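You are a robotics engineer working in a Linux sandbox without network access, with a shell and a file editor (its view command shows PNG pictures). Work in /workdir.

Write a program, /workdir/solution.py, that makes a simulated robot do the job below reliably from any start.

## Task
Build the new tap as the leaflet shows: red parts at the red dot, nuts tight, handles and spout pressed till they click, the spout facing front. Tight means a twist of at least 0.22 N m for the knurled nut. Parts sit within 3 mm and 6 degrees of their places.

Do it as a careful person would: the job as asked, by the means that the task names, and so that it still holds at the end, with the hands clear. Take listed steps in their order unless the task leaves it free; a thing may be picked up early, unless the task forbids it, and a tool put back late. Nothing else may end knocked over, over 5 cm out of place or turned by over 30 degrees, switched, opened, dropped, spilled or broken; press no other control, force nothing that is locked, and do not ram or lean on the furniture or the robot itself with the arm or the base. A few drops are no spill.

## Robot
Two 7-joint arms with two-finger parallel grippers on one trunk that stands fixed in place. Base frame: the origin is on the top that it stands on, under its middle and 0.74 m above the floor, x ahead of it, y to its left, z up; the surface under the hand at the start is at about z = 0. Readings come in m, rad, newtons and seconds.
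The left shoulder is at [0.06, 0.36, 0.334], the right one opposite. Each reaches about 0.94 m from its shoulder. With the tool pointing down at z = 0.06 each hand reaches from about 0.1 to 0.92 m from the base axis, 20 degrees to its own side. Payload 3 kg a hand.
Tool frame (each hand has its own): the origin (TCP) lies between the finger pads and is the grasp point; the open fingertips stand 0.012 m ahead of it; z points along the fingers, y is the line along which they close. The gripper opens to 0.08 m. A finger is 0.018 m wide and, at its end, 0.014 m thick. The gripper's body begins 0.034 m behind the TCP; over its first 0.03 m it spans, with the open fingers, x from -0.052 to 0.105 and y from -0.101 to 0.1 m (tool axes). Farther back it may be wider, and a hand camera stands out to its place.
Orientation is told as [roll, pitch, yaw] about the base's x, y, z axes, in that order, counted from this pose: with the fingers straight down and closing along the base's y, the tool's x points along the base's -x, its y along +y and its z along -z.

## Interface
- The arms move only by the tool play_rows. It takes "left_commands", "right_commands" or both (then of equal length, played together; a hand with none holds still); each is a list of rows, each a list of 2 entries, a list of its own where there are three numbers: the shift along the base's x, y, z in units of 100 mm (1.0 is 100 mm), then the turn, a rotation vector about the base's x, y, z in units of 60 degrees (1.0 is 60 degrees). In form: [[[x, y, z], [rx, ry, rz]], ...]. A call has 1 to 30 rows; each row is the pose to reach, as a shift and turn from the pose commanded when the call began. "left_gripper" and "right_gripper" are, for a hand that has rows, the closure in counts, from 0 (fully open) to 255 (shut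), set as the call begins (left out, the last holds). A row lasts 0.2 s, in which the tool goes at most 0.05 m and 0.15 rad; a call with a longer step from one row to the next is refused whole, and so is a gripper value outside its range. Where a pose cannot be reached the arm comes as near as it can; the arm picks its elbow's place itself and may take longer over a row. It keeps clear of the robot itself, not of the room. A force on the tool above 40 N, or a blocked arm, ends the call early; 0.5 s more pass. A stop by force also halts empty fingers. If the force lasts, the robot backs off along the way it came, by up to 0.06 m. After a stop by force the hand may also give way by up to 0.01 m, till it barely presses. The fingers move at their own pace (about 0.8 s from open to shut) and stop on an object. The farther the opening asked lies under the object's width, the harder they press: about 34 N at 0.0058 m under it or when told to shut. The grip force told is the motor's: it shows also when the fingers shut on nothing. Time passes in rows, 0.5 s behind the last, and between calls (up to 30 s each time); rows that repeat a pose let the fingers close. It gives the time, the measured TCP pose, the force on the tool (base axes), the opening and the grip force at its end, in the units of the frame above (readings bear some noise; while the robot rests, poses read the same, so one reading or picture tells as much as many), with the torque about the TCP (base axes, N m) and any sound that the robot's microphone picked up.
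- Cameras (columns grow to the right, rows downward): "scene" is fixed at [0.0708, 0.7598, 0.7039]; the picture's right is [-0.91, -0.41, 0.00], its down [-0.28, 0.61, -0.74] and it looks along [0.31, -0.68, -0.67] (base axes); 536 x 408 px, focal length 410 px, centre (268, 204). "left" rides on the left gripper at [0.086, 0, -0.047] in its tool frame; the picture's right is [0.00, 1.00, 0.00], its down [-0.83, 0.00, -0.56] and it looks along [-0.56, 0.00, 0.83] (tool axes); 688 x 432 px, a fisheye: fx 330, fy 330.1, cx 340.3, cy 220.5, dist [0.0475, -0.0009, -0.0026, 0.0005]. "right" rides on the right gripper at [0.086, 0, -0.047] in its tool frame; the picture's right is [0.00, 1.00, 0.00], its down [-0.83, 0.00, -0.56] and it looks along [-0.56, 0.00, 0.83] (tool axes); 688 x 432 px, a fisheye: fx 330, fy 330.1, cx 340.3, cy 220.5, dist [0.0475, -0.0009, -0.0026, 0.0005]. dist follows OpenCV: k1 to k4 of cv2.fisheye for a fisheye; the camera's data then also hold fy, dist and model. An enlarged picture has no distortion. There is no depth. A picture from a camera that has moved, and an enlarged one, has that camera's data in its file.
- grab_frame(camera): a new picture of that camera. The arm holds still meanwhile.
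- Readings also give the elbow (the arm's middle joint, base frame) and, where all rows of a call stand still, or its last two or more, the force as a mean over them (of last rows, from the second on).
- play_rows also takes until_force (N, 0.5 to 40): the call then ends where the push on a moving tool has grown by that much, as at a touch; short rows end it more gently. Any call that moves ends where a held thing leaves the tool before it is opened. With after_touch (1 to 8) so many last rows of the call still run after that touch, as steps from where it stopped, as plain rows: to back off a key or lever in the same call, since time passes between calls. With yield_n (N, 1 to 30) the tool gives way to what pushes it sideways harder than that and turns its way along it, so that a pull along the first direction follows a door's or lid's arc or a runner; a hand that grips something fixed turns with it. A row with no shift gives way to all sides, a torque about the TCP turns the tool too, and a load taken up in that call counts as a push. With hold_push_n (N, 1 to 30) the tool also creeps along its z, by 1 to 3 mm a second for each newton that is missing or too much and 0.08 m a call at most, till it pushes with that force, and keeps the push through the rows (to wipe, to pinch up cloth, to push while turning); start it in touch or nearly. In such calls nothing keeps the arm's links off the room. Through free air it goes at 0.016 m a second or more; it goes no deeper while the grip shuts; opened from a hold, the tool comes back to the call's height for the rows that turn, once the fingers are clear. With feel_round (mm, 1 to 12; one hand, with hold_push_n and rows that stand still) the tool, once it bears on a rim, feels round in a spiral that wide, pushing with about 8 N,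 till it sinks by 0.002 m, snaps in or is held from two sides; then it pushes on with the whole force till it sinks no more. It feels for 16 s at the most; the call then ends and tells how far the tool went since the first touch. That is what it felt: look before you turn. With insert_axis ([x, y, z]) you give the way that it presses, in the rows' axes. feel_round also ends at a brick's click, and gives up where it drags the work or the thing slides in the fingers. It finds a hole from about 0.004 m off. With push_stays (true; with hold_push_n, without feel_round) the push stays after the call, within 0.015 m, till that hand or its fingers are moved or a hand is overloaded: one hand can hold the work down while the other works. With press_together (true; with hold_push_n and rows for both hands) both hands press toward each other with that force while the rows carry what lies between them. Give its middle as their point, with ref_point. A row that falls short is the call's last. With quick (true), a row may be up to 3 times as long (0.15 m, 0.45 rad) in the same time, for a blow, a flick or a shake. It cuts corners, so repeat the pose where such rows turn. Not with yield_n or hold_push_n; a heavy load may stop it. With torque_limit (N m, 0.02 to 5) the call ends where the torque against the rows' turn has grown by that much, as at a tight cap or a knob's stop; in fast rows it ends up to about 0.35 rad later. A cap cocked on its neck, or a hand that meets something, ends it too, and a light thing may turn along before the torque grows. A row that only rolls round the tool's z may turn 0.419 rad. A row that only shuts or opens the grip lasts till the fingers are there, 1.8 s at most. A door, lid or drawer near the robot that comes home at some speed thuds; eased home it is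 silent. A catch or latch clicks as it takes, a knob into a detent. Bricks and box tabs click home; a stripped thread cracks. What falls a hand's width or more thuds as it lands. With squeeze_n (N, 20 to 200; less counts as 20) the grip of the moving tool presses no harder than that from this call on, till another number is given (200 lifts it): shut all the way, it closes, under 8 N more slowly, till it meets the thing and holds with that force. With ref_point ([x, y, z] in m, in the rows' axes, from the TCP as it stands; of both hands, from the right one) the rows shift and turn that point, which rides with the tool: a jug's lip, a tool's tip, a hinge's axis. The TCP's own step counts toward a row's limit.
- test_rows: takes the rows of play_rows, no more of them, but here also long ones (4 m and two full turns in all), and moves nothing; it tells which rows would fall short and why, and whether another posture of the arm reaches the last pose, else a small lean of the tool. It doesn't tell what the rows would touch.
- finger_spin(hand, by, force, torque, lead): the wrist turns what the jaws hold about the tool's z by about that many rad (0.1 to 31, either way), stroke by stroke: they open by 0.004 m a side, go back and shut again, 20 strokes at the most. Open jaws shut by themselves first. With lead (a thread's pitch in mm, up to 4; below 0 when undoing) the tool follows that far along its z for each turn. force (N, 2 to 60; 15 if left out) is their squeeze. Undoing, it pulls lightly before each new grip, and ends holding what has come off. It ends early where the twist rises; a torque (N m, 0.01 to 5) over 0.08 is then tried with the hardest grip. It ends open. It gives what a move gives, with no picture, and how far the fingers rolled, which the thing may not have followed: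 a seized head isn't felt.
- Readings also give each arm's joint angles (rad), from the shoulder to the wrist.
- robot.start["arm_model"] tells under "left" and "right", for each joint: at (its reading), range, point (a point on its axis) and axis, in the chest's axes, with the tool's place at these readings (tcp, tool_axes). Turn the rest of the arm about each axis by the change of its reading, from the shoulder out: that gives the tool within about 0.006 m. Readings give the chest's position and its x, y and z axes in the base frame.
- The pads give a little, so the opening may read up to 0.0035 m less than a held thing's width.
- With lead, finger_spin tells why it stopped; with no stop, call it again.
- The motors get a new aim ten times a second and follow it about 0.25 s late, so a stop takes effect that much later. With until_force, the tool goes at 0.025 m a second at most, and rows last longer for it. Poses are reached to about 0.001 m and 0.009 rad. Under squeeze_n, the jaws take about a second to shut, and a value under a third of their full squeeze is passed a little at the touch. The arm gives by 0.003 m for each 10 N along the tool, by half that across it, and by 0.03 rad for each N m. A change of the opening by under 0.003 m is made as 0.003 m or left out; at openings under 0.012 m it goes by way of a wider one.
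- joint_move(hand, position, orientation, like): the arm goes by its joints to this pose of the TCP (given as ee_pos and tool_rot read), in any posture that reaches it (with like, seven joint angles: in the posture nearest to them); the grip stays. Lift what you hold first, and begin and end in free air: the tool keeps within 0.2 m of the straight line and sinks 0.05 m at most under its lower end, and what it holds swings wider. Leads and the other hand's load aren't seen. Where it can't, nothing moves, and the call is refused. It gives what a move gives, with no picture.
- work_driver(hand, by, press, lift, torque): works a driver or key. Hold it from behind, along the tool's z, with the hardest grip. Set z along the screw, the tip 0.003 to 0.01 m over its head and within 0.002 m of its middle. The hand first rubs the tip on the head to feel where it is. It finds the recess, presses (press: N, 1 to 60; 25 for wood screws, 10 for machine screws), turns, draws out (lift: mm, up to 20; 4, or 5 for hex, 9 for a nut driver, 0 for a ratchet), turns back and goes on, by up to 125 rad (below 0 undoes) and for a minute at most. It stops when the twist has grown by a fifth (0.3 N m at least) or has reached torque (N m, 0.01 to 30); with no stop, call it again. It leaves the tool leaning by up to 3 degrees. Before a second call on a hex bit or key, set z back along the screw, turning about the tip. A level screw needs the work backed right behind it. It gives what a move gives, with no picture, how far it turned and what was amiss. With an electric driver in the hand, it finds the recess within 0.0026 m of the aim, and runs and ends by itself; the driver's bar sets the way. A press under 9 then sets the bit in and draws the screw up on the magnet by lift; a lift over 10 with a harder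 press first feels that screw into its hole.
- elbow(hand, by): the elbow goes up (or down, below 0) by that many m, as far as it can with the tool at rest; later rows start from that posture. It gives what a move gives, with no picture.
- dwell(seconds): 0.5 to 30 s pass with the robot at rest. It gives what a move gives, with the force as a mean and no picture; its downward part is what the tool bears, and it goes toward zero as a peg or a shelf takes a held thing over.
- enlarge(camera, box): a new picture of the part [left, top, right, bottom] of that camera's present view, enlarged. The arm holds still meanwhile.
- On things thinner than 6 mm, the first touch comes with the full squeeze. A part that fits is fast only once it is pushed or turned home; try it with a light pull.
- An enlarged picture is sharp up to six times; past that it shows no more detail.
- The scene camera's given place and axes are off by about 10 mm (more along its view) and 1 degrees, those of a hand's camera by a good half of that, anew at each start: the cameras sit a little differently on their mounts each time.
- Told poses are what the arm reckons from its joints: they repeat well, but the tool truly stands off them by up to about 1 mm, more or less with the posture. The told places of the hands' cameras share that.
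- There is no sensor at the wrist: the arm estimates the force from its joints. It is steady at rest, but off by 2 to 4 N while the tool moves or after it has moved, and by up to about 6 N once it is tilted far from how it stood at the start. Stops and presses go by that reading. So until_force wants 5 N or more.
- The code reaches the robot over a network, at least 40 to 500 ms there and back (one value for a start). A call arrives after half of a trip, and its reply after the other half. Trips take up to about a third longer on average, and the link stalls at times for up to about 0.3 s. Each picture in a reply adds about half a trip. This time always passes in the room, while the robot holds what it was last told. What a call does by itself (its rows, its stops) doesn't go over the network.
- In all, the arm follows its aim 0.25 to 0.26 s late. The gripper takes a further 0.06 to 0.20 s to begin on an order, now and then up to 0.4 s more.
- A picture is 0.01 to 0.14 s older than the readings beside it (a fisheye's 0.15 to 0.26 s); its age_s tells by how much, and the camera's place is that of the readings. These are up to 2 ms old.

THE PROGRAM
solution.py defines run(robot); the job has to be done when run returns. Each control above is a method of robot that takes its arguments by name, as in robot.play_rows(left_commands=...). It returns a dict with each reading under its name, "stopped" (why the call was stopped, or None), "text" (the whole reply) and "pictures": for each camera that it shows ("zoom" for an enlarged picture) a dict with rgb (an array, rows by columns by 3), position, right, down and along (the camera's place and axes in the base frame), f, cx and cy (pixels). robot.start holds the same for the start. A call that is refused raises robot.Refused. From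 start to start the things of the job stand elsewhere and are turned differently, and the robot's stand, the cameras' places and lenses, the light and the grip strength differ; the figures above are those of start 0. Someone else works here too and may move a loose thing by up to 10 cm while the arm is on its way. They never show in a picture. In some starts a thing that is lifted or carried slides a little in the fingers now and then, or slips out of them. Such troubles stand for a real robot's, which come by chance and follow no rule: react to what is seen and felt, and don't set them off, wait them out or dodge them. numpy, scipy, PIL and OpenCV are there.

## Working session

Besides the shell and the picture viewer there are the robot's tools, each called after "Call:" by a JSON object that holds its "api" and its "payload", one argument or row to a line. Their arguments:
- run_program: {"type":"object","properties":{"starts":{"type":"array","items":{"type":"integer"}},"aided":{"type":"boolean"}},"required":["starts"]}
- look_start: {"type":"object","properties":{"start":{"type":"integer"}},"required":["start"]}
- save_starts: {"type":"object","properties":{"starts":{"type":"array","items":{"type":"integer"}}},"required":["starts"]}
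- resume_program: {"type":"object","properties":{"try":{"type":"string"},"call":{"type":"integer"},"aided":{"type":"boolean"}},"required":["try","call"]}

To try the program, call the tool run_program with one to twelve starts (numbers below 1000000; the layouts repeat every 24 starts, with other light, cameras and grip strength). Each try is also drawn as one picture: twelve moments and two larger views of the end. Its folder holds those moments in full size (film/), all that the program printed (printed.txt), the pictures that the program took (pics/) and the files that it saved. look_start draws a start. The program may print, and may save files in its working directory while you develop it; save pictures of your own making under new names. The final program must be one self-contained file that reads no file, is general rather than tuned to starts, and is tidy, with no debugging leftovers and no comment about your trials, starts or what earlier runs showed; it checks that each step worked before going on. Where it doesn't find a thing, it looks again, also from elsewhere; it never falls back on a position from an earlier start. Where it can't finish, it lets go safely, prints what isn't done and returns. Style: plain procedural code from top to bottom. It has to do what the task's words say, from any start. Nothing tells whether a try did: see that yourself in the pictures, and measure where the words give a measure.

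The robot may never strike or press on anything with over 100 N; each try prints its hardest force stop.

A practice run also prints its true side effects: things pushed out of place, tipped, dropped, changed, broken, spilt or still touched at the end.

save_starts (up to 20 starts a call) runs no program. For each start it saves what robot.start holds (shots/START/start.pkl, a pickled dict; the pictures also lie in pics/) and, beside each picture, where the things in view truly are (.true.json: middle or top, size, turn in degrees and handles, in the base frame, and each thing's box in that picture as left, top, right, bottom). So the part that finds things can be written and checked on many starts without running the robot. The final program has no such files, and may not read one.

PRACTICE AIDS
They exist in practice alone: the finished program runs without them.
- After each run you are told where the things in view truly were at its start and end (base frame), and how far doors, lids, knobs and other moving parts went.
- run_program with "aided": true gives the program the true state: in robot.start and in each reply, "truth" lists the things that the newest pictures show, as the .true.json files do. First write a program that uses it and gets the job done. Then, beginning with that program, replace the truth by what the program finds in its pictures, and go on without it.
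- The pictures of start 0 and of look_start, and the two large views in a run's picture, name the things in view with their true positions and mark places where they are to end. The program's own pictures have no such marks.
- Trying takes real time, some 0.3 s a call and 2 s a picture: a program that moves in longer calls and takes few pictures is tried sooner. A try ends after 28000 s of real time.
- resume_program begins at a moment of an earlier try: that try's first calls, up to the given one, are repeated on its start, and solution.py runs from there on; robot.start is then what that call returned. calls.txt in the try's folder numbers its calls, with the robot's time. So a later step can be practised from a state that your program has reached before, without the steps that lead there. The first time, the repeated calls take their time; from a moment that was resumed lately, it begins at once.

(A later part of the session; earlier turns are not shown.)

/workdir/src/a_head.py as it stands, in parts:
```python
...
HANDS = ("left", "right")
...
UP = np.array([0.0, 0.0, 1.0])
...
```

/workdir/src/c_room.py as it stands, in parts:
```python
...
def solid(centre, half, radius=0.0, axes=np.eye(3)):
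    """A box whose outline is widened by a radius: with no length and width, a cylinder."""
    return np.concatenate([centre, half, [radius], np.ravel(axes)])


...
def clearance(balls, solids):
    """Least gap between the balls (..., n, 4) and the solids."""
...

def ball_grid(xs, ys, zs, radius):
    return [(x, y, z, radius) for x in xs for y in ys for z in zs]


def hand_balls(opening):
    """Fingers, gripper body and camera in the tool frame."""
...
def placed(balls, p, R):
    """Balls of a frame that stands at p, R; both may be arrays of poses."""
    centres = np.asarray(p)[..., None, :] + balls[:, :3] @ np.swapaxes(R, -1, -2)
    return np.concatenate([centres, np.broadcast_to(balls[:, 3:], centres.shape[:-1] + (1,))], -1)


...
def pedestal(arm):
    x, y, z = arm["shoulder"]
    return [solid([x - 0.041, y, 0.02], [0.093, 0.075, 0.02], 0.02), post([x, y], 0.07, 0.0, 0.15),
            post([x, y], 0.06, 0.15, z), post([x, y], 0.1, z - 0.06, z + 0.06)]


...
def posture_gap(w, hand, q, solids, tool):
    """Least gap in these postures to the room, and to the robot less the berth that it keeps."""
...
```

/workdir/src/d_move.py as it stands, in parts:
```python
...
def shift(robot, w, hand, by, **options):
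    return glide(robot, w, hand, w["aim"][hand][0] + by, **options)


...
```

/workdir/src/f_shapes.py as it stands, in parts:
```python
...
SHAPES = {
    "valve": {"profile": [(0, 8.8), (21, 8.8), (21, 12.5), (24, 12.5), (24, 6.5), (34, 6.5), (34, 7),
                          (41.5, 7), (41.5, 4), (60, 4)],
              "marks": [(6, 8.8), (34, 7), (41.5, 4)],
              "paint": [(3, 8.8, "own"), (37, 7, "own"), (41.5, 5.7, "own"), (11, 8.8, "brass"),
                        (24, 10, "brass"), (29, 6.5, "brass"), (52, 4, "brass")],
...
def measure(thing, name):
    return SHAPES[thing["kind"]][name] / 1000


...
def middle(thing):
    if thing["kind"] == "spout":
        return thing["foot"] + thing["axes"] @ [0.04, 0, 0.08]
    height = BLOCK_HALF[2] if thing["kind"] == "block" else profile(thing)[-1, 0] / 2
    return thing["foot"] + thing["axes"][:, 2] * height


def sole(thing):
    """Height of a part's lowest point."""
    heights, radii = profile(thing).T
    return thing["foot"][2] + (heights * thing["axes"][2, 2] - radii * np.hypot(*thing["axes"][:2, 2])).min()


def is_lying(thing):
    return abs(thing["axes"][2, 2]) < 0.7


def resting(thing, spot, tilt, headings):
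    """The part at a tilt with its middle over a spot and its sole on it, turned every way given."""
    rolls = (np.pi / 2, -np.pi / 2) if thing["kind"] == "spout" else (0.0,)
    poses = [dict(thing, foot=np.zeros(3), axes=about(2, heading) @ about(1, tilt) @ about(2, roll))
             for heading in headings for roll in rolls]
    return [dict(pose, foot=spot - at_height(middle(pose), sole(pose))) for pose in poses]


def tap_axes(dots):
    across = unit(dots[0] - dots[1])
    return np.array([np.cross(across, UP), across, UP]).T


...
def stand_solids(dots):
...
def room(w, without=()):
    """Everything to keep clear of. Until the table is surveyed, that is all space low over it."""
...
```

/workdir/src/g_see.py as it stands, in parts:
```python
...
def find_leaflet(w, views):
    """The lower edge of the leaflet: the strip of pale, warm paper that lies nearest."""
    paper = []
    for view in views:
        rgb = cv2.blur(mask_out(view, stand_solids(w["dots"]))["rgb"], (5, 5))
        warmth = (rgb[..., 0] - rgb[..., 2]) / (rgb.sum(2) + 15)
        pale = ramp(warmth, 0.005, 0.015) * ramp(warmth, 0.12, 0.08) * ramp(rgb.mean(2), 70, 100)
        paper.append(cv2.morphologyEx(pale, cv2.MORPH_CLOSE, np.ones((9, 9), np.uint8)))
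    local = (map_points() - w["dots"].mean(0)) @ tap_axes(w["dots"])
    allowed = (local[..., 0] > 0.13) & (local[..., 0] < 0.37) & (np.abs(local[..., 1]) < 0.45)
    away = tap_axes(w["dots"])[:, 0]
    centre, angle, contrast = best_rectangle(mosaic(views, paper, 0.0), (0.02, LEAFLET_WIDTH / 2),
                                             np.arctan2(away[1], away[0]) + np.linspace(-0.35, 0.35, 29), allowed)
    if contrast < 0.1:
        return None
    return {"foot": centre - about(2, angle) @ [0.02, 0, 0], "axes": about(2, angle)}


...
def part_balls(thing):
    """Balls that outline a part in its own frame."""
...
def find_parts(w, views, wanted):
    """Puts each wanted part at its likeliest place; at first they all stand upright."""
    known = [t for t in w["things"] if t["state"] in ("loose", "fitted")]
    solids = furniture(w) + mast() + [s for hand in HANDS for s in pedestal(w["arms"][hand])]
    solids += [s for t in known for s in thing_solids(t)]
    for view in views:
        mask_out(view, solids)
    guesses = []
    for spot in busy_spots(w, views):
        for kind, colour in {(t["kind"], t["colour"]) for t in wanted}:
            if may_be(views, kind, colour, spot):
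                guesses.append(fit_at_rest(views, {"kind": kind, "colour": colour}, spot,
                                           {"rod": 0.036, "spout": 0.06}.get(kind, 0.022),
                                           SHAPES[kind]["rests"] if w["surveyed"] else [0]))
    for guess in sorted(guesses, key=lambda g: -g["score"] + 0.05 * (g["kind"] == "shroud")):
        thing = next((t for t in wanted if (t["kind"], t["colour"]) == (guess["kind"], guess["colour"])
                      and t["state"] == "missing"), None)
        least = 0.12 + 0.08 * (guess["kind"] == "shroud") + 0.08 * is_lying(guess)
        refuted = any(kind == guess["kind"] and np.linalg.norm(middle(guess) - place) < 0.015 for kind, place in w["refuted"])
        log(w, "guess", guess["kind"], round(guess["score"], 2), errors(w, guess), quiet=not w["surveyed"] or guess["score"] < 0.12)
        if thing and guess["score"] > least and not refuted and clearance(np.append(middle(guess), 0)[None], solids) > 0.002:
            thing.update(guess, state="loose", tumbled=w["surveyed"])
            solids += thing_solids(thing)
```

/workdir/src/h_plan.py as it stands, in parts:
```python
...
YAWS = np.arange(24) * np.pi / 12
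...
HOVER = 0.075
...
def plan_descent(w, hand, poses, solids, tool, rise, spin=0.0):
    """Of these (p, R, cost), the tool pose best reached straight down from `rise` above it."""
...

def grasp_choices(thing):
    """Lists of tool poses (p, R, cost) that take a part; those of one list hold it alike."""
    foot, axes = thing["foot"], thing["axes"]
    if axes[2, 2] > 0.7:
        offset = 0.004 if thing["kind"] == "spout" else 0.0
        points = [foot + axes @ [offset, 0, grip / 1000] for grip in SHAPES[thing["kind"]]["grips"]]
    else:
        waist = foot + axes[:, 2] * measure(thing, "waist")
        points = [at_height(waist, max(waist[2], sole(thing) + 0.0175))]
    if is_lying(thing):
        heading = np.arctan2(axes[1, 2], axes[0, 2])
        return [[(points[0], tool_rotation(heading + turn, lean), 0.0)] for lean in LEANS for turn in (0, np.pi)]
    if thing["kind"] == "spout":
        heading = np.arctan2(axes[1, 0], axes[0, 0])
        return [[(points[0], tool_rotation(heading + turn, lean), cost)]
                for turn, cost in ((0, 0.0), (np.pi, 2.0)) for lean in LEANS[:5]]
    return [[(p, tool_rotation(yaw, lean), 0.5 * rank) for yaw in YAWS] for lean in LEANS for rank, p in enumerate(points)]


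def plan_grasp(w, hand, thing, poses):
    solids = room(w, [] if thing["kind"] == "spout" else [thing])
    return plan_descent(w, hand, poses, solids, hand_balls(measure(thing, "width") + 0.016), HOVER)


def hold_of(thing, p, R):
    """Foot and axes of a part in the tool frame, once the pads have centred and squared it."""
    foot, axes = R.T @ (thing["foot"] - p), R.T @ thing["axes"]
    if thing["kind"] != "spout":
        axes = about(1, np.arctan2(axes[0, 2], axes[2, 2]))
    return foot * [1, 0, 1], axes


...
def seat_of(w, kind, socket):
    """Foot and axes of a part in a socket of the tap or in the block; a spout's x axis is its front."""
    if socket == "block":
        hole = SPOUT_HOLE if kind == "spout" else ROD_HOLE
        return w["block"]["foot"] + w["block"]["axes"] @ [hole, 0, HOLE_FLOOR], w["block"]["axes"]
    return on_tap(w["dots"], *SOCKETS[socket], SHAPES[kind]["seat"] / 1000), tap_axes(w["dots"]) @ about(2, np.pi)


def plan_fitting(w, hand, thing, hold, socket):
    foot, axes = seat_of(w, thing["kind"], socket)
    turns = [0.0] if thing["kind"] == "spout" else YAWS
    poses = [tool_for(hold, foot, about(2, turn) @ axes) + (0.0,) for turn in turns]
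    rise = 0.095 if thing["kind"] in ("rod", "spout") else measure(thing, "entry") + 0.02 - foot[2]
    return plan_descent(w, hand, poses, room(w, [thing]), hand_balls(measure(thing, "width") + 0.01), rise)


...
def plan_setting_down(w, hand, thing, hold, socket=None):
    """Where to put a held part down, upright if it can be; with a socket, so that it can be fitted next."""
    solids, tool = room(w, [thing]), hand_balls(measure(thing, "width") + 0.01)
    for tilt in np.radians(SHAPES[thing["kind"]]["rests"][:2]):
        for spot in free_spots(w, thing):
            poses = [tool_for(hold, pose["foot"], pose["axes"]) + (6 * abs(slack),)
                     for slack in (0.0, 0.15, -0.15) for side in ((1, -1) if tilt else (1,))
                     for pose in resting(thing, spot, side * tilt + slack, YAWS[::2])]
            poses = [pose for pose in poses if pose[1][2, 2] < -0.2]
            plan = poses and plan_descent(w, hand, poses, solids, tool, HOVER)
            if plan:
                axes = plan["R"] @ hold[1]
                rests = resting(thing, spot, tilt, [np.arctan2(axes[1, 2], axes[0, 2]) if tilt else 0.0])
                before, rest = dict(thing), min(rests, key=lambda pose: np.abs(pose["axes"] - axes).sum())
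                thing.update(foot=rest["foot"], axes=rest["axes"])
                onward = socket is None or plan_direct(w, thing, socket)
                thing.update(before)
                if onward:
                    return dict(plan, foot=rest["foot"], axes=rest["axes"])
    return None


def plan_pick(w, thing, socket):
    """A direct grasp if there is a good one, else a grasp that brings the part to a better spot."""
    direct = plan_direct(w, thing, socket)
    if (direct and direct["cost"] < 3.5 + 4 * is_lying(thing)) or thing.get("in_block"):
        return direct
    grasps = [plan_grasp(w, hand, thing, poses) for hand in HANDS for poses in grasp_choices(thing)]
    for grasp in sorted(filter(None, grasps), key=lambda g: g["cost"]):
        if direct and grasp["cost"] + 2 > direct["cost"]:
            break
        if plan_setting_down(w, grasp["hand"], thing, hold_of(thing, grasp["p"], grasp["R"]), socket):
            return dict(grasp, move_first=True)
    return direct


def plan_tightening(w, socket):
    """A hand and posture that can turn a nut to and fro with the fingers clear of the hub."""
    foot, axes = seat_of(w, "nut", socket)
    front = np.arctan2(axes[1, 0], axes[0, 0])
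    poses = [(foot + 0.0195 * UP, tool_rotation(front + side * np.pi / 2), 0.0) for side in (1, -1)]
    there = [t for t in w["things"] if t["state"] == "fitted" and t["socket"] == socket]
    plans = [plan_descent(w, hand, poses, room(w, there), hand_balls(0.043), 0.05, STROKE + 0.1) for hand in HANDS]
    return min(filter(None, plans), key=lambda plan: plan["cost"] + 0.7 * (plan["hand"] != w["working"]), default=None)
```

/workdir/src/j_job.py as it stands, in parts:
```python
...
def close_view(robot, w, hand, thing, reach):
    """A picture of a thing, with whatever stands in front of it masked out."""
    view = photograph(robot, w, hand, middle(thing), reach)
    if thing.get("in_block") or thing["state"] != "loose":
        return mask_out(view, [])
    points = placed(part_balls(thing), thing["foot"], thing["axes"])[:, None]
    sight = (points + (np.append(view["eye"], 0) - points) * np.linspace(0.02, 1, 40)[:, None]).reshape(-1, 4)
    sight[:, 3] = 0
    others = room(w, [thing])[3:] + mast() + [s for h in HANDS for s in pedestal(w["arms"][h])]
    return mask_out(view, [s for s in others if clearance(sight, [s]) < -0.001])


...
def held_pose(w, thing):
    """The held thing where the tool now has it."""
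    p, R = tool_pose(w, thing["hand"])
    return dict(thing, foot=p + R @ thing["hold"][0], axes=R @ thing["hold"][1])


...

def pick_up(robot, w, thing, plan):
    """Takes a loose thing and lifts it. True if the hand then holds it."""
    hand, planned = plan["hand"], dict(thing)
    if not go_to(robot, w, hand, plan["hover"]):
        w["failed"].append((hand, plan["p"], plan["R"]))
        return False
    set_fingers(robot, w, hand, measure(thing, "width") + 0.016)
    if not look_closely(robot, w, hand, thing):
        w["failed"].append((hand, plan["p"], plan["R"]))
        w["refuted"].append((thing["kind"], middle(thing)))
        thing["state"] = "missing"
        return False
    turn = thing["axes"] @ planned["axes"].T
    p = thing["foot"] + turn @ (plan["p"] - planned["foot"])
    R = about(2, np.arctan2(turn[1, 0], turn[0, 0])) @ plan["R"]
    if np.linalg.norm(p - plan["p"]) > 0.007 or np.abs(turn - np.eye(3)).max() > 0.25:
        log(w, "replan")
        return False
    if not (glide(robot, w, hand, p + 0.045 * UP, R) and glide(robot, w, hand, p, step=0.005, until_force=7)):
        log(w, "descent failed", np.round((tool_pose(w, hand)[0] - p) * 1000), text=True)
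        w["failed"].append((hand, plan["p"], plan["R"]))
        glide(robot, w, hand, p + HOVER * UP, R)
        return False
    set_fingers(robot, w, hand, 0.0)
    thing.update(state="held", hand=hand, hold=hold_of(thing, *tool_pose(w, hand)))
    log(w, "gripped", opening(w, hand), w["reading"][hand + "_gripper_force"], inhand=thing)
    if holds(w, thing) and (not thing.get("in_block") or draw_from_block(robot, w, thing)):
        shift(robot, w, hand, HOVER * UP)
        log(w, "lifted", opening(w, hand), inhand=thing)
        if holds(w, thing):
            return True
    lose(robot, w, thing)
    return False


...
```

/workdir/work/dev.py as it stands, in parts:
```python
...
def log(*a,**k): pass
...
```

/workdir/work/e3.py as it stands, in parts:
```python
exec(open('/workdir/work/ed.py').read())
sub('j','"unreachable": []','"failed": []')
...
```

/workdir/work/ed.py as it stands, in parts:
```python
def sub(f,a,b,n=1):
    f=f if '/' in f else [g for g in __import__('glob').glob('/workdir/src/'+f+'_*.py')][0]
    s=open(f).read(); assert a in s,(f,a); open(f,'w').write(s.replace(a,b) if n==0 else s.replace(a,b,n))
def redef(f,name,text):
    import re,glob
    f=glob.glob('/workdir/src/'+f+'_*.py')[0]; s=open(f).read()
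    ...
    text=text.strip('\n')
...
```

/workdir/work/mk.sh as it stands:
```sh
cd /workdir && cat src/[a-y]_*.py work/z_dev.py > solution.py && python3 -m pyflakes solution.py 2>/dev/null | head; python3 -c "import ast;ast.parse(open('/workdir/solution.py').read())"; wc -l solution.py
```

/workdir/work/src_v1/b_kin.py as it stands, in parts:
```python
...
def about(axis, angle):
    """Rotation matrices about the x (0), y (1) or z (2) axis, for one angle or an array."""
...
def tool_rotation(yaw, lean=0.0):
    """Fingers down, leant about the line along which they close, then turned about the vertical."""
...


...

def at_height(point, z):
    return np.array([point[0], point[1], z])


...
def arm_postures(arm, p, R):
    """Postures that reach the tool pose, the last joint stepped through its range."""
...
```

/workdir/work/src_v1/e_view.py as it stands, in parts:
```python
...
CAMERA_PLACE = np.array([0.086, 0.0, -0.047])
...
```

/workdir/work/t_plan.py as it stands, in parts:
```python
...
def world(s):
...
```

View /workdir/start0/pics/000_scene.png

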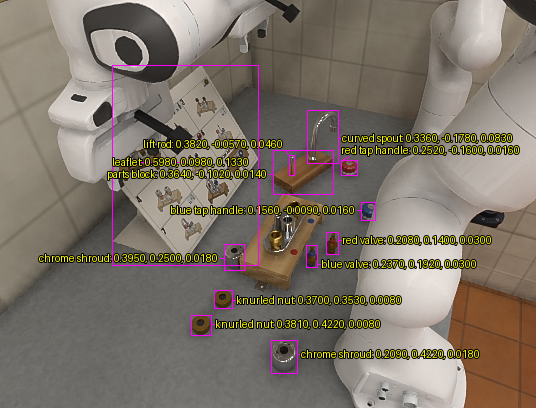

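```bash
cd /workdir && cat > work/t_why.py <<'EOF'
import sys
a=sys.argv[1:]; sys.argv=sys.argv[:1]
src=open('work/t_plan.py').read().split("if __name__")[0]; exec(src)
def why(s,kind,colour,idx=0):
    w=world(s)
    order=[(k,c) for k in('valve','nut','shroud','handle') for c in('red','blue')]
    for k,sock in order:
        t=[t for t in w['things'] if t['kind']==k and t['state']=='loose' and t['colour'] in(None,sock)][0]
        if (k,sock)==(kind,colour): break
        f,ax=seat_of(w,k,sock); t.update(foot=f,axes=ax,state='fitted',socket=sock)
    loc=(t['foot']-w['dots'].mean(0))@tap_axes(w['dots'])
    print(s,kind,colour,t['foot'],'local',loc)
    solids=room(w,[t]); tool=hand_balls(measure(t,'width')+0.016)
    print(' near',[(i,round(float(clearance(np.append(middle(t),0)[None],[x])),3)) for i,x in enumerate(solids) if clearance(np.append(middle(t),0)[None],[x])<0.07])
    for poses in grasp_choices(t):
        P=np.array([p[0] for p in poses]); R=np.array([p[1] for p in poses])
        g=np.min([clearance(placed(tool,P+sh*HOVER*UP,R),solids[1:]) for sh in(0,.3,.6)],0)
        tg=clearance(placed(tool,P,R),solids[:1])
        out=[]
        for hand in HANDS:
            best=-1
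            for i in np.flatnonzero((g>0.0005)&(tg>0.002)):
                q=arm_postures(w['arms'][hand],P[i],R[i])[::3]
                if len(q): best=max(best,posture_gap(w,hand,q,solids,tool).max())
            gr=plan_grasp(w,hand,t,poses)
            out.append((round(best*1000,1),gr and round(gr['cost'],1),gr and bool(plan_fitting(w,hand,t,hold_of(t,gr['p'],gr['R']),colour))))
        print('  lean %.2f z %.3f maxgap %.1f table %.1f'%(np.arcsin(R[0][2,0]),P[0][2],g.max()*1000,tg.max()*1000),out)
for x in a:
    s,k,c=x.split(','); why(int(s),k,c)
EOF
python3 work/t_why.py 2,handle,red 4,nut,red 5,valve,blue
```

```text
2 handle red [ 0.149 -0.247  0.   ] local [-0.0639 -0.2481 -0.05  ]
 near [(0, 0.015)]
  lean 0.00 z 0.022 maxgap 74.2 table 9.0 [(np.float64(-33.2), None, None), (np.float64(-14.2), None, None)]
  lean 0.20 z 0.022 maxgap 80.9 table 7.9 [(np.float64(-25.1), None, None), (np.float64(-25.1), None, None)]
  lean -0.20 z 0.022 maxgap 83.5 table 7.9 [(np.float64(-0.9), None, None), (np.float64(-0.9), None, None)]
  lean 0.40 z 0.022 maxgap 92.1 table 7.2 [(np.float64(-19.8), None, None), (np.float64(-19.8), None, None)]
  lean -0.40 z 0.022 maxgap 92.4 table 7.2 [(np.float64(-1.0), None, None), (np.float64(-1.0), None, None)]
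  lean -0.53 z 0.022 maxgap 97.9 table 6.7 [(np.float64(-1.6), None, None), (np.float64(-1.7), None, None)]
  lean 0.60 z 0.022 maxgap 100.8 table 7.0 [(np.float64(-16.6), None, None), (np.float64(-16.6), None, None)]
  lean 0.80 z 0.022 maxgap 102.5 table 7.2 [(np.float64(-2.4), None, None), (np.float64(-2.4), None, None)]
  lean 0.93 z 0.022 maxgap 104.0 table 7.6 [(np.float64(-2.5), None, None), (np.float64(-2.5), None, None)]
  lean 1.05 z 0.022 maxgap 104.9 table 0.2 [(-1000, None, None), (-1000, None, None)]
4 nut red [0.379 0.049 0.   ] local [ 0.1107  0.0656 -0.05  ]
 near [(0, 0.007), (3, 0.014), (4, 0.057), (5, 0.06)]
  lean 0.00 z 0.016 maxgap -6.1 table 3.0 [(-1000, None, None), (-1000, None, None)]
  lean 0.00 z 0.021 maxgap -3.0 table 8.0 [(-1000, None, None), (-1000, None, None)]
  lean 0.20 z 0.016 maxgap -9.8 table 1.9 [(-1000, None, None), (-1000, None, None)]
  lean 0.20 z 0.021 maxgap -9.5 table 6.9 [(-1000, None, None), (-1000, None, None)]
  lean -0.20 z 0.016 maxgap -1.3 table 1.9 [(-1000, None, None), (-1000, None, None)]
  lean -0.20 z 0.021 maxgap -1.3 table 6.9 [(-1000, None, None), (-1000, None, None)]
  lean 0.40 z 0.016 maxgap -8.9 table 1.2 [(-1000, None, None), (-1000, None, None)]
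  lean 0.40 z 0.021 maxgap -6.0 table 6.2 [(-1000, None, None), (-1000, None, None)]
  lean -0.40 z 0.016 maxgap -2.7 table 1.2 [(-1000, None, None), (-1000, None, None)]
  lean -0.40 z 0.021 maxgap -2.7 table 6.2 [(-1000, None, None), (-1000, None, None)]
  lean -0.53 z 0.016 maxgap -3.5 table 0.7 [(-1000, None, None), (-1000, None, None)]
  lean -0.53 z 0.021 maxgap -3.5 table 5.7 [(-1000, None, None), (-1000, None, None)]
  lean 0.60 z 0.016 maxgap -3.8 table 1.0 [(-1000, None, None), (-1000, None, None)]
  lean 0.60 z 0.021 maxgap -3.8 table 6.0 [(-1000, None, None), (-1000, None, None)]
  lean 0.80 z 0.016 maxgap -4.4 table 1.2 [(-1000, None, None), (-1000, None, None)]
  lean 0.80 z 0.021 maxgap -4.4 table 6.2 [(-1000, None, None), (-1000, None, None)]
  lean 0.93 z 0.016 maxgap -4.6 table 1.6 [(-1000, None, None), (-1000, None, None)]
  lean 0.93 z 0.021 maxgap -4.6 table 6.6 [(-1000, None, None), (-1000, None, None)]
  lean 1.05 z 0.016 maxgap -11.2 table -5.8 [(-1000, None, None), (-1000, None, None)]
  lean 1.05 z 0.021 maxgap -6.2 table -0.8 [(-1000, None, None), (-1000, None, None)]
5 valve blue [0.245 0.256 0.   ] local [-0.0247  0.0938 -0.05  ]
 near [(0, 0.03), (3, 0.012), (4, 0.06), (5, 0.055)]
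  lean 0.00 z 0.039 maxgap -1.7 table 26.0 [(-1000, None, None), (-1000, None, None)]
  lean 0.20 z 0.039 maxgap -2.5 table 24.9 [(-1000, None, None), (-1000, None, None)]
  lean -0.20 z 0.039 maxgap -2.5 table 24.9 [(-1000, None, None), (-1000, None, None)]
  lean 0.40 z 0.039 maxgap -3.9 table 24.2 [(-1000, None, None), (-1000, None, None)]
  lean -0.40 z 0.039 maxgap -3.9 table 24.2 [(-1000, None, None), (-1000, None, None)]
  lean -0.53 z 0.039 maxgap -4.7 table 23.7 [(-1000, None, None), (-1000, None, None)]
  lean 0.60 z 0.039 maxgap -5.0 table 24.0 [(-1000, None, None), (-1000, None, None)]
  lean 0.80 z 0.039 maxgap -5.6 table 24.2 [(-1000, None, None), (-1000, None, None)]
  lean 0.93 z 0.039 maxgap -5.7 table 24.6 [(-1000, None, None), (-1000, None, None)]
  lean 1.05 z 0.039 maxgap -5.7 table 17.2 [(-1000, None, None), (-1000, None, None)]
```

```bash
cd /workdir && cat > /tmp/e1.py <<'EOF'
exec(open('/workdir/work/ed.py').read())
redef('h','grasp_choices','''
def grasp_choices(w, thing):
    """Lists of tool poses (p, R, cost) that take a part; those of one list hold it alike."""
    foot, axes = thing["foot"], thing["axes"]
    if axes[2, 2] > 0.7:
        offset = 0.004 if thing["kind"] == "spout" else 0.0
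        points = [foot + axes @ [offset, 0, grip / 1000] for grip in SHAPES[thing["kind"]]["grips"]]
    else:
        waist = foot + axes[:, 2] * measure(thing, "waist")
        points = [at_height(waist, max(waist[2], sole(thing) + 0.0175))]
    if is_lying(thing):
        return [[(points[0], tool_rotation(heading(axes[:, 2]) + turn, lean), 0.0)]
                for lean in LEANS for turn in (0, np.pi)]
    if thing["kind"] == "spout":
        return [[(points[0], tool_rotation(heading(axes[:, 0]) + turn, lean), cost)]
                for turn, cost in ((0, 0.0), (np.pi, 2.0)) for lean in LEANS[:5]]
    yaws = YAWS + heading(tap_axes(w["dots"])[:, 0])
    return [[(p + about(2, yaw) @ [aside, 0, 0], tool_rotation(yaw, lean), 0.5 * rank + 200 * abs(aside)) for yaw in yaws]
            for aside in (0.0, 0.004, -0.004) for lean in LEANS for rank, p in enumerate(points)]
''')
redef('h','plan_grasp','''
def plan_grasp(w, hand, thing, poses):
    """The best of these grasps; one from which the camera first has a free view is preferred."""
    solids = room(w, [] if thing["kind"] == "spout" else [thing])
    eyes = np.array([p + HOVER * UP + R @ CAMERA_PLACE for p, R, _ in poses])
    hidden = clearance(sight_lines(middle(thing), eyes), room(w, [thing])[3:]) < 0
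    poses = [(p, R, cost + 2 * blind) for (p, R, cost), blind in zip(poses, hidden)]
    return plan_descent(w, hand, poses, solids, hand_balls(measure(thing, "width") + 0.016), HOVER)
''')
sub('h','grasp_choices(thing):\n        _','grasp_choices(w, thing):\n        _')
sub('h','in grasp_choices(thing)]','in grasp_choices(w, thing)]')
sub('h','[np.arctan2(axes[1, 2], axes[0, 2]) if tilt','[heading(axes[:, 2]) if tilt')
sub('h','front = np.arctan2(axes[1, 0], axes[0, 0])','front = heading(axes[:, 0])')
sub('b','def at_height(','''def heading(v):
    return np.arctan2(v[1], v[0])


def at_height(''')
sub('f','''def resting(thing, spot, tilt, headings):''','''def resting(thing, spot, tilt, turns):''')
sub('f','''about(2, heading) @ about(1, tilt) @ about(2, roll))
             for heading in headings''','''about(2, turn) @ about(1, tilt) @ about(2, roll))
             for turn in turns''')
sub('g','np.arctan2(away[1], away[0]) + np','heading(away) + np')
sub('j','about(2, np.arctan2(turn[1, 0], turn[0, 0]))','about(2, heading(turn[:, 0]))')
sub('c','def ball_grid(','''def sight_lines(points, eyes):
    """Rows of points, as balls of no size, along the straight lines from points to eyes."""
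    lines = points[..., None, :] + (eyes - points)[..., None, :] * np.linspace(0.02, 1, 40)[:, None]
    return np.concatenate([lines, 0 * lines[..., :1]], -1)


def ball_grid(''')
sub('j','''    points = placed(part_balls(thing), thing["foot"], thing["axes"])[:, None]
    sight = (points + (np.append(view["eye"], 0) - points) * np.linspace(0.02, 1, 40)[:, None]).reshape(-1, 4)
    sight[:, 3] = 0
''','''    sight = np.concatenate(sight_lines(placed(part_balls(thing), thing["foot"], thing["axes"])[:, :3], view["eye"]))
''')
sub('c','solid([x - 0.041, y, 0.02], [0.093, 0.075, 0.02], 0.02)','solid([x - 0.041, y, 0.02], [0.093, 0.075, 0.02], 0.015)')
sub('j','def pick_up(','''def way_out(w, thing):
    """The least sideways shift after which a held part can rise past the stand's overhanging top."""
    now = held_pose(w, thing)
    shifts = np.outer([0, 8, -8, 16, -16, 30, -30], tap_axes(w["dots"])[:, 0]) / 1000
    gaps = [clearance(placed(part_balls(thing), now["foot"] + shifts + z * UP, now["axes"]), stand_solids(w["dots"]))
            for z in (0.01, 0.02, 0.04)]
    return shifts[np.minimum(np.min(gaps, 0), 0.003).argmax()]


def pick_up(''')
sub('j','''        shift(robot, w, hand, HOVER * UP)
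        log(w, "lifted"''','''        aside = way_out(w, thing)
        if aside.any():
            shift(robot, w, hand, aside + 0.003 * UP, step=0.005)
        shift(robot, w, hand, HOVER * UP)
        log(w, "lifted"''')
sub('g','''refuted = any(kind == guess["kind"] and np.linalg.norm(middle(guess) - place) < 0.015 for kind, place in w["refuted"])''',
'''refuted = sum(kind == guess["kind"] and np.linalg.norm(middle(guess) - place) < 0.015
                      for kind, place in w["refuted"]) > 1''')
EOF
python3 /tmp/e1.py; sed -i 's/grasp_choices(t)/grasp_choices(w,t)/' work/t_why.py; sh work/mk.sh; (python3 work/t_plan.py 0 1 2 3 4 5 6 7 8 9 10 11 > /tmp/a.txt &  python3 work/t_plan.py 12 13 14 15 16 17 18 19 20 21 22 23 > /tmp/b.txt; wait); cat /tmp/a.txt /tmp/b.txt
```

```text
1671 solution.py
0 va:r1.4 va:r1.0 nu:r0.7 tr0.2 nu:l1.4 tl0.4 sh:r0.8 sh:l1.9*0.9 ha:l1.6 ha:l0.6 ro:r0.8 sp:l1.6 38.4
1 va:l1.0 va:r2.7 nu:r0.6 tr0.2 nu:r1.4 tl0.2 sh:r0.4 sh:l0.7 ha:r3.6 ha:l1.3 ro:l0.7 sp:r1.2 32.1
2 va:r2.1 va:l1.4 nu:l0.5 tl0.2 nu:r2.1 tr0.4 sh:l0.9 sh:r0.9 ha:l2.3 ha:l0.5 ro:l0.4 sp:l0.6 30.1
3 va:l1.0 va:r1.4 nu:r0.4 tr0.2 nu:r0.4 tr0.2 sh:r0.8 sh:r0.5 ha:l2.6 ha:l0.4 ro:l0.4 sp:l0.5 17.9
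4 va:l1.1 va:r1.5 nu:r2.4 tr0.2 nu:r0.4 tr0.3 sh:r0.4 sh:r1.6 ha:l0.8 ha:l0.4 ro:l0.4 sp:l0.6 20.0
5 va:l3.0 va:r2.5 nu:r2.9 tr0.2 nu:l2.6 tl0.5 sh:r0.8 sh:l1.3 ha:l1.4 ha:l0.8 ro:r0.8 sp:l1.5 35.9
6 va:l1.1 va:l2.7 nu:l0.4 tl0.2 nu:l0.3 tl0.2 sh:r1.3 sh:l1.2 ha:r2.2 ha:r2.8 ro:r1.4 sp:r1.8 36.7
7 va:l1.0 va:r1.5 nu:r0.6 tr0.2 nu:r1.5 tr0.2 sh:r0.4 ha:l0.8 ha:l0.5 ro:l0.8 sp:l0.5 14.7
8 va:l1.1 va:r1.6 nu:r0.3 tr0.2 nu:r0.4 tl0.2 sh:r0.3 sh:r0.4 ha:l1.3 ro:l0.4 sp:l0.5 14.9
9 va:l1.0 va:l1.2 nu:l0.5 tr0.2 nu:r0.8 tr0.2 sh:r0.8 sh:r1.1 ha:l0.8 ha:l0.4 ro:l0.4 sp:l0.5 11.6
10 va:r1.4 va:l1.4 nu:l0.7 tl0.3 nu:r1.3 tr0.8 sh:l0.8 sh:r1.3 ha:l1.4 ha:l0.4 ro:l0.5 sp:l0.7 27.4
11 va:l1.6 va:l1.1 nu:r1.0 tr0.2 nu:r0.4 tr0.3 sh:r0.6 sh:r0.4 ha:l1.2 ha:l0.5 ro:l0.4 sp:l0.5 12.2
12 va:r1.4 va:r1.1 nu:r0.4 tr0.2 nu:r1.4 tr0.2 sh:r0.8 sh:r0.4 ha:l2.4 ha:l0.4 ro:l0.8 sp:l0.5 29.6
13 va:r1.4 va:r1.1 nu:r0.4 tr0.2 nu:r0.4 tl0.2 sh:r2.7 sh:r1.3 ha:l0.7 ha:l0.4 ro:l0.7 sp:r1.0 26.2
14 va:r2.9 va:r1.1 nu:r0.4 tr0.3 nu:r0.5 tr0.3 sh:r0.4 sh:r0.6 ha:l2.2 ha:l0.4 ro:l0.5 sp:l0.7 23.7
15 va:r1.4 va:r2.5 nu:r0.3 tr0.2 nu:r0.8 tr0.3 sh:r0.4 sh:r0.4 ha:l1.5 ha:l0.9 ro:l0.4 sp:l0.5 23.3
16 va:r2.9 va:r1.0 nu:r0.4 tr0.2 nu:r0.5 tr0.2 sh:l0.8 sh:l4.1 ha:l0.4 ha:l0.6 ro:l0.4 sp:l0.6 32.3
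17 va:l1.0 va:l0.9 nu:l0.4 tl0.2 nu:l0.4 tl0.1 sh:l0.4 sh:l0.4 ha:r1.9 ha:l1.3 ro:l1.7 sp:r1.9 13.5
18 va:r2.5 va:r1.0 nu:r0.9 tr0.2 nu:l1.5 tl0.6 sh:l1.5 sh:l0.7 ha:l1.5 ha:l0.8 ro:r0.8 sp:l1.7 21.0
19 va:r1.3 va:l3.3 nu:r1.0 tr0.2 nu:r0.6 tr0.2 sh:r3.3 sh:l2.1*0.9 ha:l1.2 ha:l0.4 ro:l0.6 sp:l0.8 43.8
20 va:r1.5 va:r1.2 nu:r0.4 tr0.2 nu:r1.4 tr0.3 sh:r2.1 sh:r0.6 ha:l1.3 ha:l0.4 ro:r0.9 sp:l0.9 32.6
21 va:r3.3 va:r1.6 nu:r0.5 tr0.2 nu:l0.8 tl0.3 sh:r0.9 sh:l1.0 ha:l0.9 ha:l0.4 ro:l0.5 sp:l0.7 20.6
22 va:l1.1 nu:r0.9 tr0.2 nu:r0.4 tr0.2 sh:r0.5 sh:r0.4 ha:l1.0 ha:l0.5 ro:l0.4 sp:l0.5 9.8
23 va:r3.4 va:r1.2 nu:r0.4 tr0.2 nu:r0.4 tr0.3 sh:r0.7 sh:r0.4 ha:l1.3 ha:l0.3 ro:l0.4 sp:l1.1 19.2
```

Call:
{"api": "run_program", "payload": {
  "starts": [2,4,5,13],
  "aided": true
}}

```text
start 2: the program ran to its end; ended at 718 s after 362 calls; force stops 0; side effects: none; picture: runs/022_start2/film.png
truly, at the start (base frame, m): red valve middle [0.33, 0.381, 0.03], turned -83.0 degrees; chrome shroud middle [0.188, -0.084, 0.018], turned 68.0 degrees; blue valve middle [0.527, 0.278, 0.03], turned -95.0 degrees; chrome shroud middle [0.175, 0.128, 0.018], turned 120.0 degrees; lift rod middle [0.394, -0.184, 0.046], turned -126.0 degrees; knurled nut middle [0.358, 0.125, 0.008], turned 0.0 degrees; red tap handle middle [0.149, -0.247, 0.016], turned -69.0 degrees; knurled nut middle [0.189, 0.28, 0.008], turned -129.0 degrees; blue tap handle middle [0.366, -0.061, 0.016], turned -119.0 degrees; curved spout middle [0.318, -0.288, 0.083], turned -35.0 degrees; leaflet middle [0.585, 0.001, 0.133], turned -91.0 degrees; parts block middle [0.364, -0.222, 0.014], turned -125.0 degrees
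truly, at the end (base frame, m): red valve middle [0.277, 0.043, 0.094], turned -98.0 degrees; chrome shroud middle [0.277, 0.044, 0.082], turned 9.0 degrees; blue valve middle [0.269, -0.058, 0.094], turned -170.0 degrees; chrome shroud middle [0.27, -0.058, 0.082], turned 60.0 degrees; lift rod middle [0.291, -0.009, 0.104], turned -35.0 degrees; knurled nut middle [0.277, 0.044, 0.086], turned -76.0 degrees; red tap handle middle [0.277, 0.043, 0.124], turned -99.0 degrees; knurled nut middle [0.269, -0.058, 0.086], turned -71.0 degrees; blue tap handle middle [0.269, -0.058, 0.124], turned -119.0 degrees; curved spout middle [0.226, -0.004, 0.144], turned -94.0 degrees
The tap is built.

start 4: the program ran to its end; ended at 296 s after 187 calls; force stops 0; side effects: none; picture: runs/022_start4/film.png
truly, at the start (base frame, m): red valve middle [0.356, 0.13, 0.03], turned -107.0 degrees; chrome shroud middle [0.457, 0.107, 0.018], turned -54.0 degrees; blue valve middle [0.162, 0.177, 0.03], turned -159.0 degrees; chrome shroud middle [0.229, 0.316, 0.018], turned -62.0 degrees; lift rod middle [0.43, -0.208, 0.046], turned -56.0 degrees; knurled nut middle [0.379, 0.049, 0.008], turned -92.0 degrees; red tap handle middle [0.177, -0.222, 0.016], turned -91.0 degrees; knurled nut middle [0.367, 0.247, 0.008], turned -124.0 degrees; blue tap handle middle [0.189, -0.089, 0.016], turned -41.0 degrees; curved spout middle [0.501, -0.316, 0.083], turned 34.0 degrees; leaflet middle [0.634, -0.023, 0.133], turned -86.0 degrees; parts block middle [0.456, -0.249, 0.014], turned -56.0 degrees
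truly, at the end (base frame, m): red valve middle [0.312, 0.029, 0.094], turned 22.0 degrees; chrome shroud middle [0.457, 0.107, 0.018], turned -54.0 degrees; blue valve middle [0.314, -0.072, 0.109], turned 130.0 degrees; chrome shroud middle [0.229, 0.316, 0.018], turned -62.0 degrees; lift rod middle [0.43, -0.208, 0.046], turned -56.0 degrees; knurled nut middle [0.379, 0.049, 0.008], turned -92.0 degrees; red tap handle middle [0.177, -0.222, 0.016], turned -91.0 degrees; knurled nut middle [0.367, 0.247, 0.008], turned -124.0 degrees; blue tap handle middle [0.189, -0.089, 0.016], turned -41.0 degrees; curved spout middle [0.501, -0.316, 0.083], turned 34.0 degrees
Not done: valve blue, nut red, nut blue, shroud red, shroud blue, handle red, handle blue, rod rod, spout spout

start 5: the program ran to its end; ended at 714 s after 358 calls; force stops 0; side effects: none; picture: runs/022_start5/film.png
truly, at the start (base frame, m): red valve middle [0.45, 0.428, 0.03], turned -85.0 degrees; chrome shroud middle [0.154, 0.125, 0.018], turned 51.0 degrees; blue valve middle [0.245, 0.256, 0.03], turned 141.0 degrees; chrome shroud middle [0.373, 0.439, 0.018], turned 146.0 degrees; lift rod middle [0.414, -0.052, 0.046], turned -97.0 degrees; knurled nut middle [0.221, 0.345, 0.008], turned -130.0 degrees; red tap handle middle [0.091, -0.121, 0.016], turned -120.0 degrees; knurled nut middle [0.259, 0.534, 0.008], turned 113.0 degrees; blue tap handle middle [0.149, 0.013, 0.016], turned -72.0 degrees; curved spout middle [0.398, -0.18, 0.083], turned -7.0 degrees; leaflet middle [0.602, 0.054, 0.133], turned -99.0 degrees; parts block middle [0.407, -0.1, 0.014], turned -97.0 degrees
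truly, at the end (base frame, m): red valve middle [0.306, 0.206, 0.094], turned -131.0 degrees; chrome shroud middle [0.295, 0.104, 0.082], turned -23.0 degrees; blue valve middle [0.295, 0.105, 0.094], turned 51.0 degrees; chrome shroud middle [0.306, 0.206, 0.082], turned 86.0 degrees; lift rod middle [0.32, 0.153, 0.104], turned -36.0 degrees; knurled nut middle [0.307, 0.206, 0.086], turned -57.0 degrees; red tap handle middle [0.306, 0.206, 0.124], turned -135.0 degrees; knurled nut middle [0.295, 0.105, 0.086], turned 20.0 degrees; blue tap handle middle [0.295, 0.105, 0.124], turned -42.0 degrees; curved spout middle [0.254, 0.16, 0.144], turned -95.0 degrees
The tap is built.

start 13: the program ran to its end; ended at 723 s after 271 calls; force stops 0; side effects: none; picture: runs/022_start13/film.png
truly, at the start (base frame, m): red valve middle [0.223, 0.199, 0.03], turned 21.0 degrees; chrome shroud middle [0.153, 0.261, 0.018], turned -117.0 degrees; blue valve middle [0.224, 0.093, 0.03], turned 91.0 degrees; chrome shroud middle [0.402, 0.034, 0.018], turned -56.0 degrees; lift rod middle [0.421, -0.243, 0.046], turned -74.0 degrees; knurled nut middle [0.449, 0.158, 0.008], turned -69.0 degrees; red tap handle middle [0.304, -0.335, 0.016], turned 84.0 degrees; knurled nut middle [0.427, 0.259, 0.008], turned -63.0 degrees; blue tap handle middle [0.17, -0.221, 0.016], turned -28.0 degrees; curved spout middle [0.455, -0.368, 0.083], turned 16.0 degrees; leaflet middle [0.634, -0.06, 0.133], turned -89.0 degrees; parts block middle [0.433, -0.29, 0.014], turned -74.0 degrees
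truly, at the end (base frame, m): red valve middle [0.321, -0.004, 0.094], turned 36.0 degrees; chrome shroud middle [0.153, 0.261, 0.018], turned -117.0 degrees; blue valve middle [0.329, -0.106, 0.094], turned 61.0 degrees; chrome shroud middle [0.321, -0.005, 0.082], turned -11.0 degrees; lift rod middle [0.421, -0.243, 0.046], turned -74.0 degrees; knurled nut middle [0.321, -0.004, 0.086], turned -8.0 degrees; red tap handle middle [0.304, -0.335, 0.016], turned 84.0 degrees; knurled nut middle [0.329, -0.106, 0.086], turned -67.0 degrees; blue tap handle middle [0.17, -0.221, 0.016], turned -28.0 degrees; curved spout middle [0.455, -0.368, 0.083], turned 16.0 degrees
Not done: shroud blue, handle red, handle blue, rod rod, spout spout
```

```bash
cd /workdir && cat work/show.py; for s in 4 13; do echo == $s; tail -n 28 runs/022_start$s/log.txt | cut -c1-220; done; grep -h "pressed\|FITTED spout\|FITTED rod" runs/022_start{2,5}/log.txt | cut -c1-200
```

```text
import sys,re,glob
# prints only the unusual lines of the logs
def odd(l):
    t=l.split()[1]
    nums=[abs(float(x)) for m in re.findall(r'err\[([^\]]*)\]',l) for x in m.split()]
    big=bool(nums) and max(nums)>1.7 or 'notruth' in l
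    if t in('wide','stroke','sweep'): return False
    if t=='calibrated': return float(l.split()[-1])>0.5
    if t=='survey': return 'MISSING' in l
    if t=='PLAN': return l.split()[4]=='None'
    if t=='lowered': return big or abs(float(l.split()[2]))>2
    if t=='pressed': return 'snap' not in l or big
    if t=='close': return big or float(l.split()[2])<0.25
    if t in('gripped','lifted','over','aligned','FITTED','touched','set','block','drawn','inhand'): return big
    return True
for d in sorted(glob.glob('/workdir/runs/%s*'%sys.argv[1])):
    print('==',d.split('/')[-1]); plan=''; n=0
    for l in open(d+'/log.txt'):
        l=re.sub(r' +',' ',l.rstrip())
        if l.split()[1]=='PLAN': plan=' '.join(l.split()[2:4])
        if odd(l):
            n+=1
            if n<=int((sys.argv+[9])[2]): print('[%s]'%plan,l[:int((sys.argv+[0,170])[3] if len(sys.argv)>3 else 170)])
== 4
216 wide #29
216 search
219 wide #30
221 wide #31
227 wide #32
230 wide #33
232 wide #34
236 wide #35
239 wide #36
241 wide #37
241 search
245 wide #38
247 wide #39
253 wide #40
256 wide #41
258 wide #42
262 wide #43
265 wide #44
268 wide #45
268 search
270 wide #46
272 wide #47
279 wide #48
281 wide #49
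283 wide #50
288 wide #51
290 wide #52
293 wide #53
== 13
605 wide #25
608 wide #26
608 guess shroud 0.48 err[ 0.7 -0.   0. ]
608 guess shroud 0.48 err[ 1. -0.  0.]
608 guess shroud 0.33 err[ 34.7 -89.6  -5.4] tilt0/90.0
608 guess shroud 0.32 err[107.6 -24.9  -5.4] tilt0/90.0
608 guess shroud 0.32 err[232.9  81.5  -5.4] tilt0/90.0
608 guess shroud 0.17 err[220.8 146.   -5.4] tilt0/90.0
608 guess shroud 0.16 err[133.  227.8  -5.4] tilt0/90.0
608 PLAN shroud blue None
608 search
639 wide #27
645 wide #28
645 guess shroud 0.47 err[ 0.7 -0.4  0. ]
645 guess shroud 0.29 err[ 38.4 -87.1  -5.4] tilt0/90.0
645 guess shroud 0.27 err[223.7 134.7  -5.4] tilt0/90.0
645 guess shroud 0.27 err[223.7 134.7  -5.4] tilt0/90.0
645 guess shroud 0.26 err[108.3 -23.4  -5.4] tilt0/90.0
645 guess shroud 0.21 err[240.3   0.6  -5.4] tilt0/90.0
645 PLAN shroud blue None
645 search
680 wide #29
687 wide #30
687 guess shroud 0.47 err[ 1. -1.  0.]
687 guess shroud 0.42 err[ 38.5 -79.6  -5.4] tilt0/90.0
687 guess shroud 0.35 err[238.7  85.3  -5.4] tilt0/90.0
687 guess shroud 0.26 err[ 87.2 -19.8  -5.4] tilt0/90.0
687 PLAN shroud blue None
610 pressed 15  1.0 hand:err[ 0.3 -0.1 -0.5] F[0.1, 0.3, 1.4]
614 pressed 23 snap -0.3 hand:err[ 0.5 -0.1 -0.2] F[1.0, -0.7, -2.3]
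637 pressed 15  0.9 hand:err[-0.1  0.3 -0.4] F[-0.8, 0.1, 0.6]
641 pressed 23  0.8 hand:err[ 0.8  0.2 -0.3] F[-0.8, -0.3, -0.1]
646 pressed 31 snap -1.3 hand:err[-0.1  0.2  0.8] F[-1.4, -0.4, -1.0]
677 FITTED rod 0.28 0.0 err[-1.8 -0.2 -0. ] tilt2/0.0 #34
706 pressed 15  -0.8 hand:err[-1.4  0.6 -0.1] yaw-184.0/175.5 F[-0.6, -0.7, 0.5]
710 pressed 23 snap -1.8 hand:err[-1.2  0.8 -0.2] yaw-184.0/175.6 F[0.3, -3.3, -1.1]
713 FITTED spout 0.43 0.0 err[-1.  -0.1 -2. ] yaw-184.0/175.7 #39
608 pressed 15  0.9 hand:err[-0.5  0.1 -0.4] F[1.5, -1.5, 0.0]
612 pressed 23 snap -0.6 hand:err[-0.7  0.3  0.1] F[3.3, -3.0, -1.2]
638 pressed 15  0.6 hand:err[-0.2  0.8 -0.1] F[1.4, -1.4, -0.3]
642 pressed 23 snap -0.7 hand:err[-0.2  0.7  0.2] F[1.8, -4.2, -0.8]
671 FITTED rod 0.3 0.0 err[-0.5 -0.1 -0. ] #34
701 pressed 15  -0.8 hand:err[-1.1 -0.8 -0.3] yaw-185.0/173.5 F[-0.7, 0.7, 0.4]
705 pressed 23 snap -2.4 hand:err[-1.2 -0.4  0.4] yaw-185.0/173.6 F[1.2, 1.1, -4.8]
708 FITTED spout 0.43 0.0 err[-0.9 -0.7 -2. ] yaw-185.0/173.4 #39
```

```bash
cd /workdir && grep -v wide runs/022_start4/log.txt | sed -n '1,45p' | cut -c1-250; echo; grep -v "wide\|guess" runs/022_start13/log.txt | grep -A30 "PLAN shroud red" | cut -c1-200 | head -20
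```

```text
36 calibrated left 16 [269.9  24.2 279.5 -76.7] 0.23
70 calibrated right 17 [270.1  25.2 280.  -76.7] 0.33
70 survey va:0.42 va:0.29 nu:0.64 nu:0.54 sh:0.44 sh:0.32 ha:0.56 ha:0.57 ro:0.00 sp:0.00
70 PLAN valve red ('right', 1.0, None, 0.0)
88 close 0.51 err[-0.2 -0.4  0. ] #6
93 gripped 0.013 42.9 hand:err[-0.  -0.4  0. ]
94 lifted 0.013 hand:err[ 0.1 -1.2 -0.4]
96 !! right [0.308 0.147 0.119] stopped (right hand): the held thing left the tool; the commanded pose is now the measured one
96 LOST 0.0 err[ 22.6  16.  -80.4] tilt1/2.6
98 search
102 guess valve 0.6 err[-0.3 -0.7  0. ]
102 PLAN valve red ('right', 0.7, None, 0.0)
111 close 0.53 err[-0.7  0.2  0. ] #9
118 gripped 0.0132 43.1 hand:err[-0.7 -0.2 -0. ]
119 lifted 0.0132 hand:err[-0.4 -0.4  0.1]
123 over [-0.4  0.4  0. ] hand:err[ 0.2 -0.2  0.1] tilt1/0.1 #10
124 aligned hand:err[-0.7 -1.1  0.3] tilt1/0.0
127 lowered 0.3 hand:err[ 0.1 -0.6 -0.3]
129 FITTED valve 0.34 0.4 err[0.2 0.5 0. ] #11
129 PLAN valve blue ('right', 0.8, None, 0.0)
135 close 0.54 err[-0.1 -0.8  0. ] #12
139 gripped 0.0132 43.1 hand:err[-0.1 -0.8 -0. ]
141 lifted 0.0132 hand:err[-0.7 -0.5  0.3]
143 over [-0.  -0.4  0. ] hand:err[-0.4  0.4 -2.3] #13
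145 aligned hand:err[-0.5 -0.  -1.8]
147 lowered 2.6 hand:err[-0.7 -0.5 -2.6]
152 felt 2.8 hand:err[-1.3  0.2 -2.8] tilt1/0.6
153 lowered 2.8 hand:err[-1.3  0.1 -2.8] tilt0/0.5
159 felt 2.9 hand:err[-0.8  0.3 -1.9] tilt2/1.5
160 lowered 2.9 hand:err[-0.8  0.3 -1.9] tilt2/1.6
162 !! right [ 0.322 -0.072  0.146] stopped in row 8 (right hand): the held thing left the tool; the commanded pose is now the measured one
162 LOST 0.0 err[ -8.1  -0.1 -27.6] tilt15/1.6
165 search
189 search
216 search
241 search
268 search

469 PLAN shroud red ('right', 0.2, None, 0.0)
472 close 0.43 err[ 0.5 -0.5  0. ] #18
479 gripped 0.0443 28.0 hand:err[ 0.5 -0.4  0. ]
480 lifted 0.0443 hand:err[ 0.7 -1.1 -0.6]
484 over [0. 0. 0.] hand:err[ 0.3 -0.5 -0.5] #19
486 aligned hand:err[ 0.1 -0.7  0.1]
491 lowered -0.3 hand:err[ 0.1 -1.   0.3]
494 FITTED shroud 0.38 -0.8 err[ 0.1 -0.8  0. ] #20
494 PLAN shroud blue None
494 search
527 PLAN shroud blue None
527 search
570 PLAN shroud blue None
570 search
608 PLAN shroud blue None
608 search
645 PLAN shroud blue None
645 search
687 PLAN shroud blue None
```

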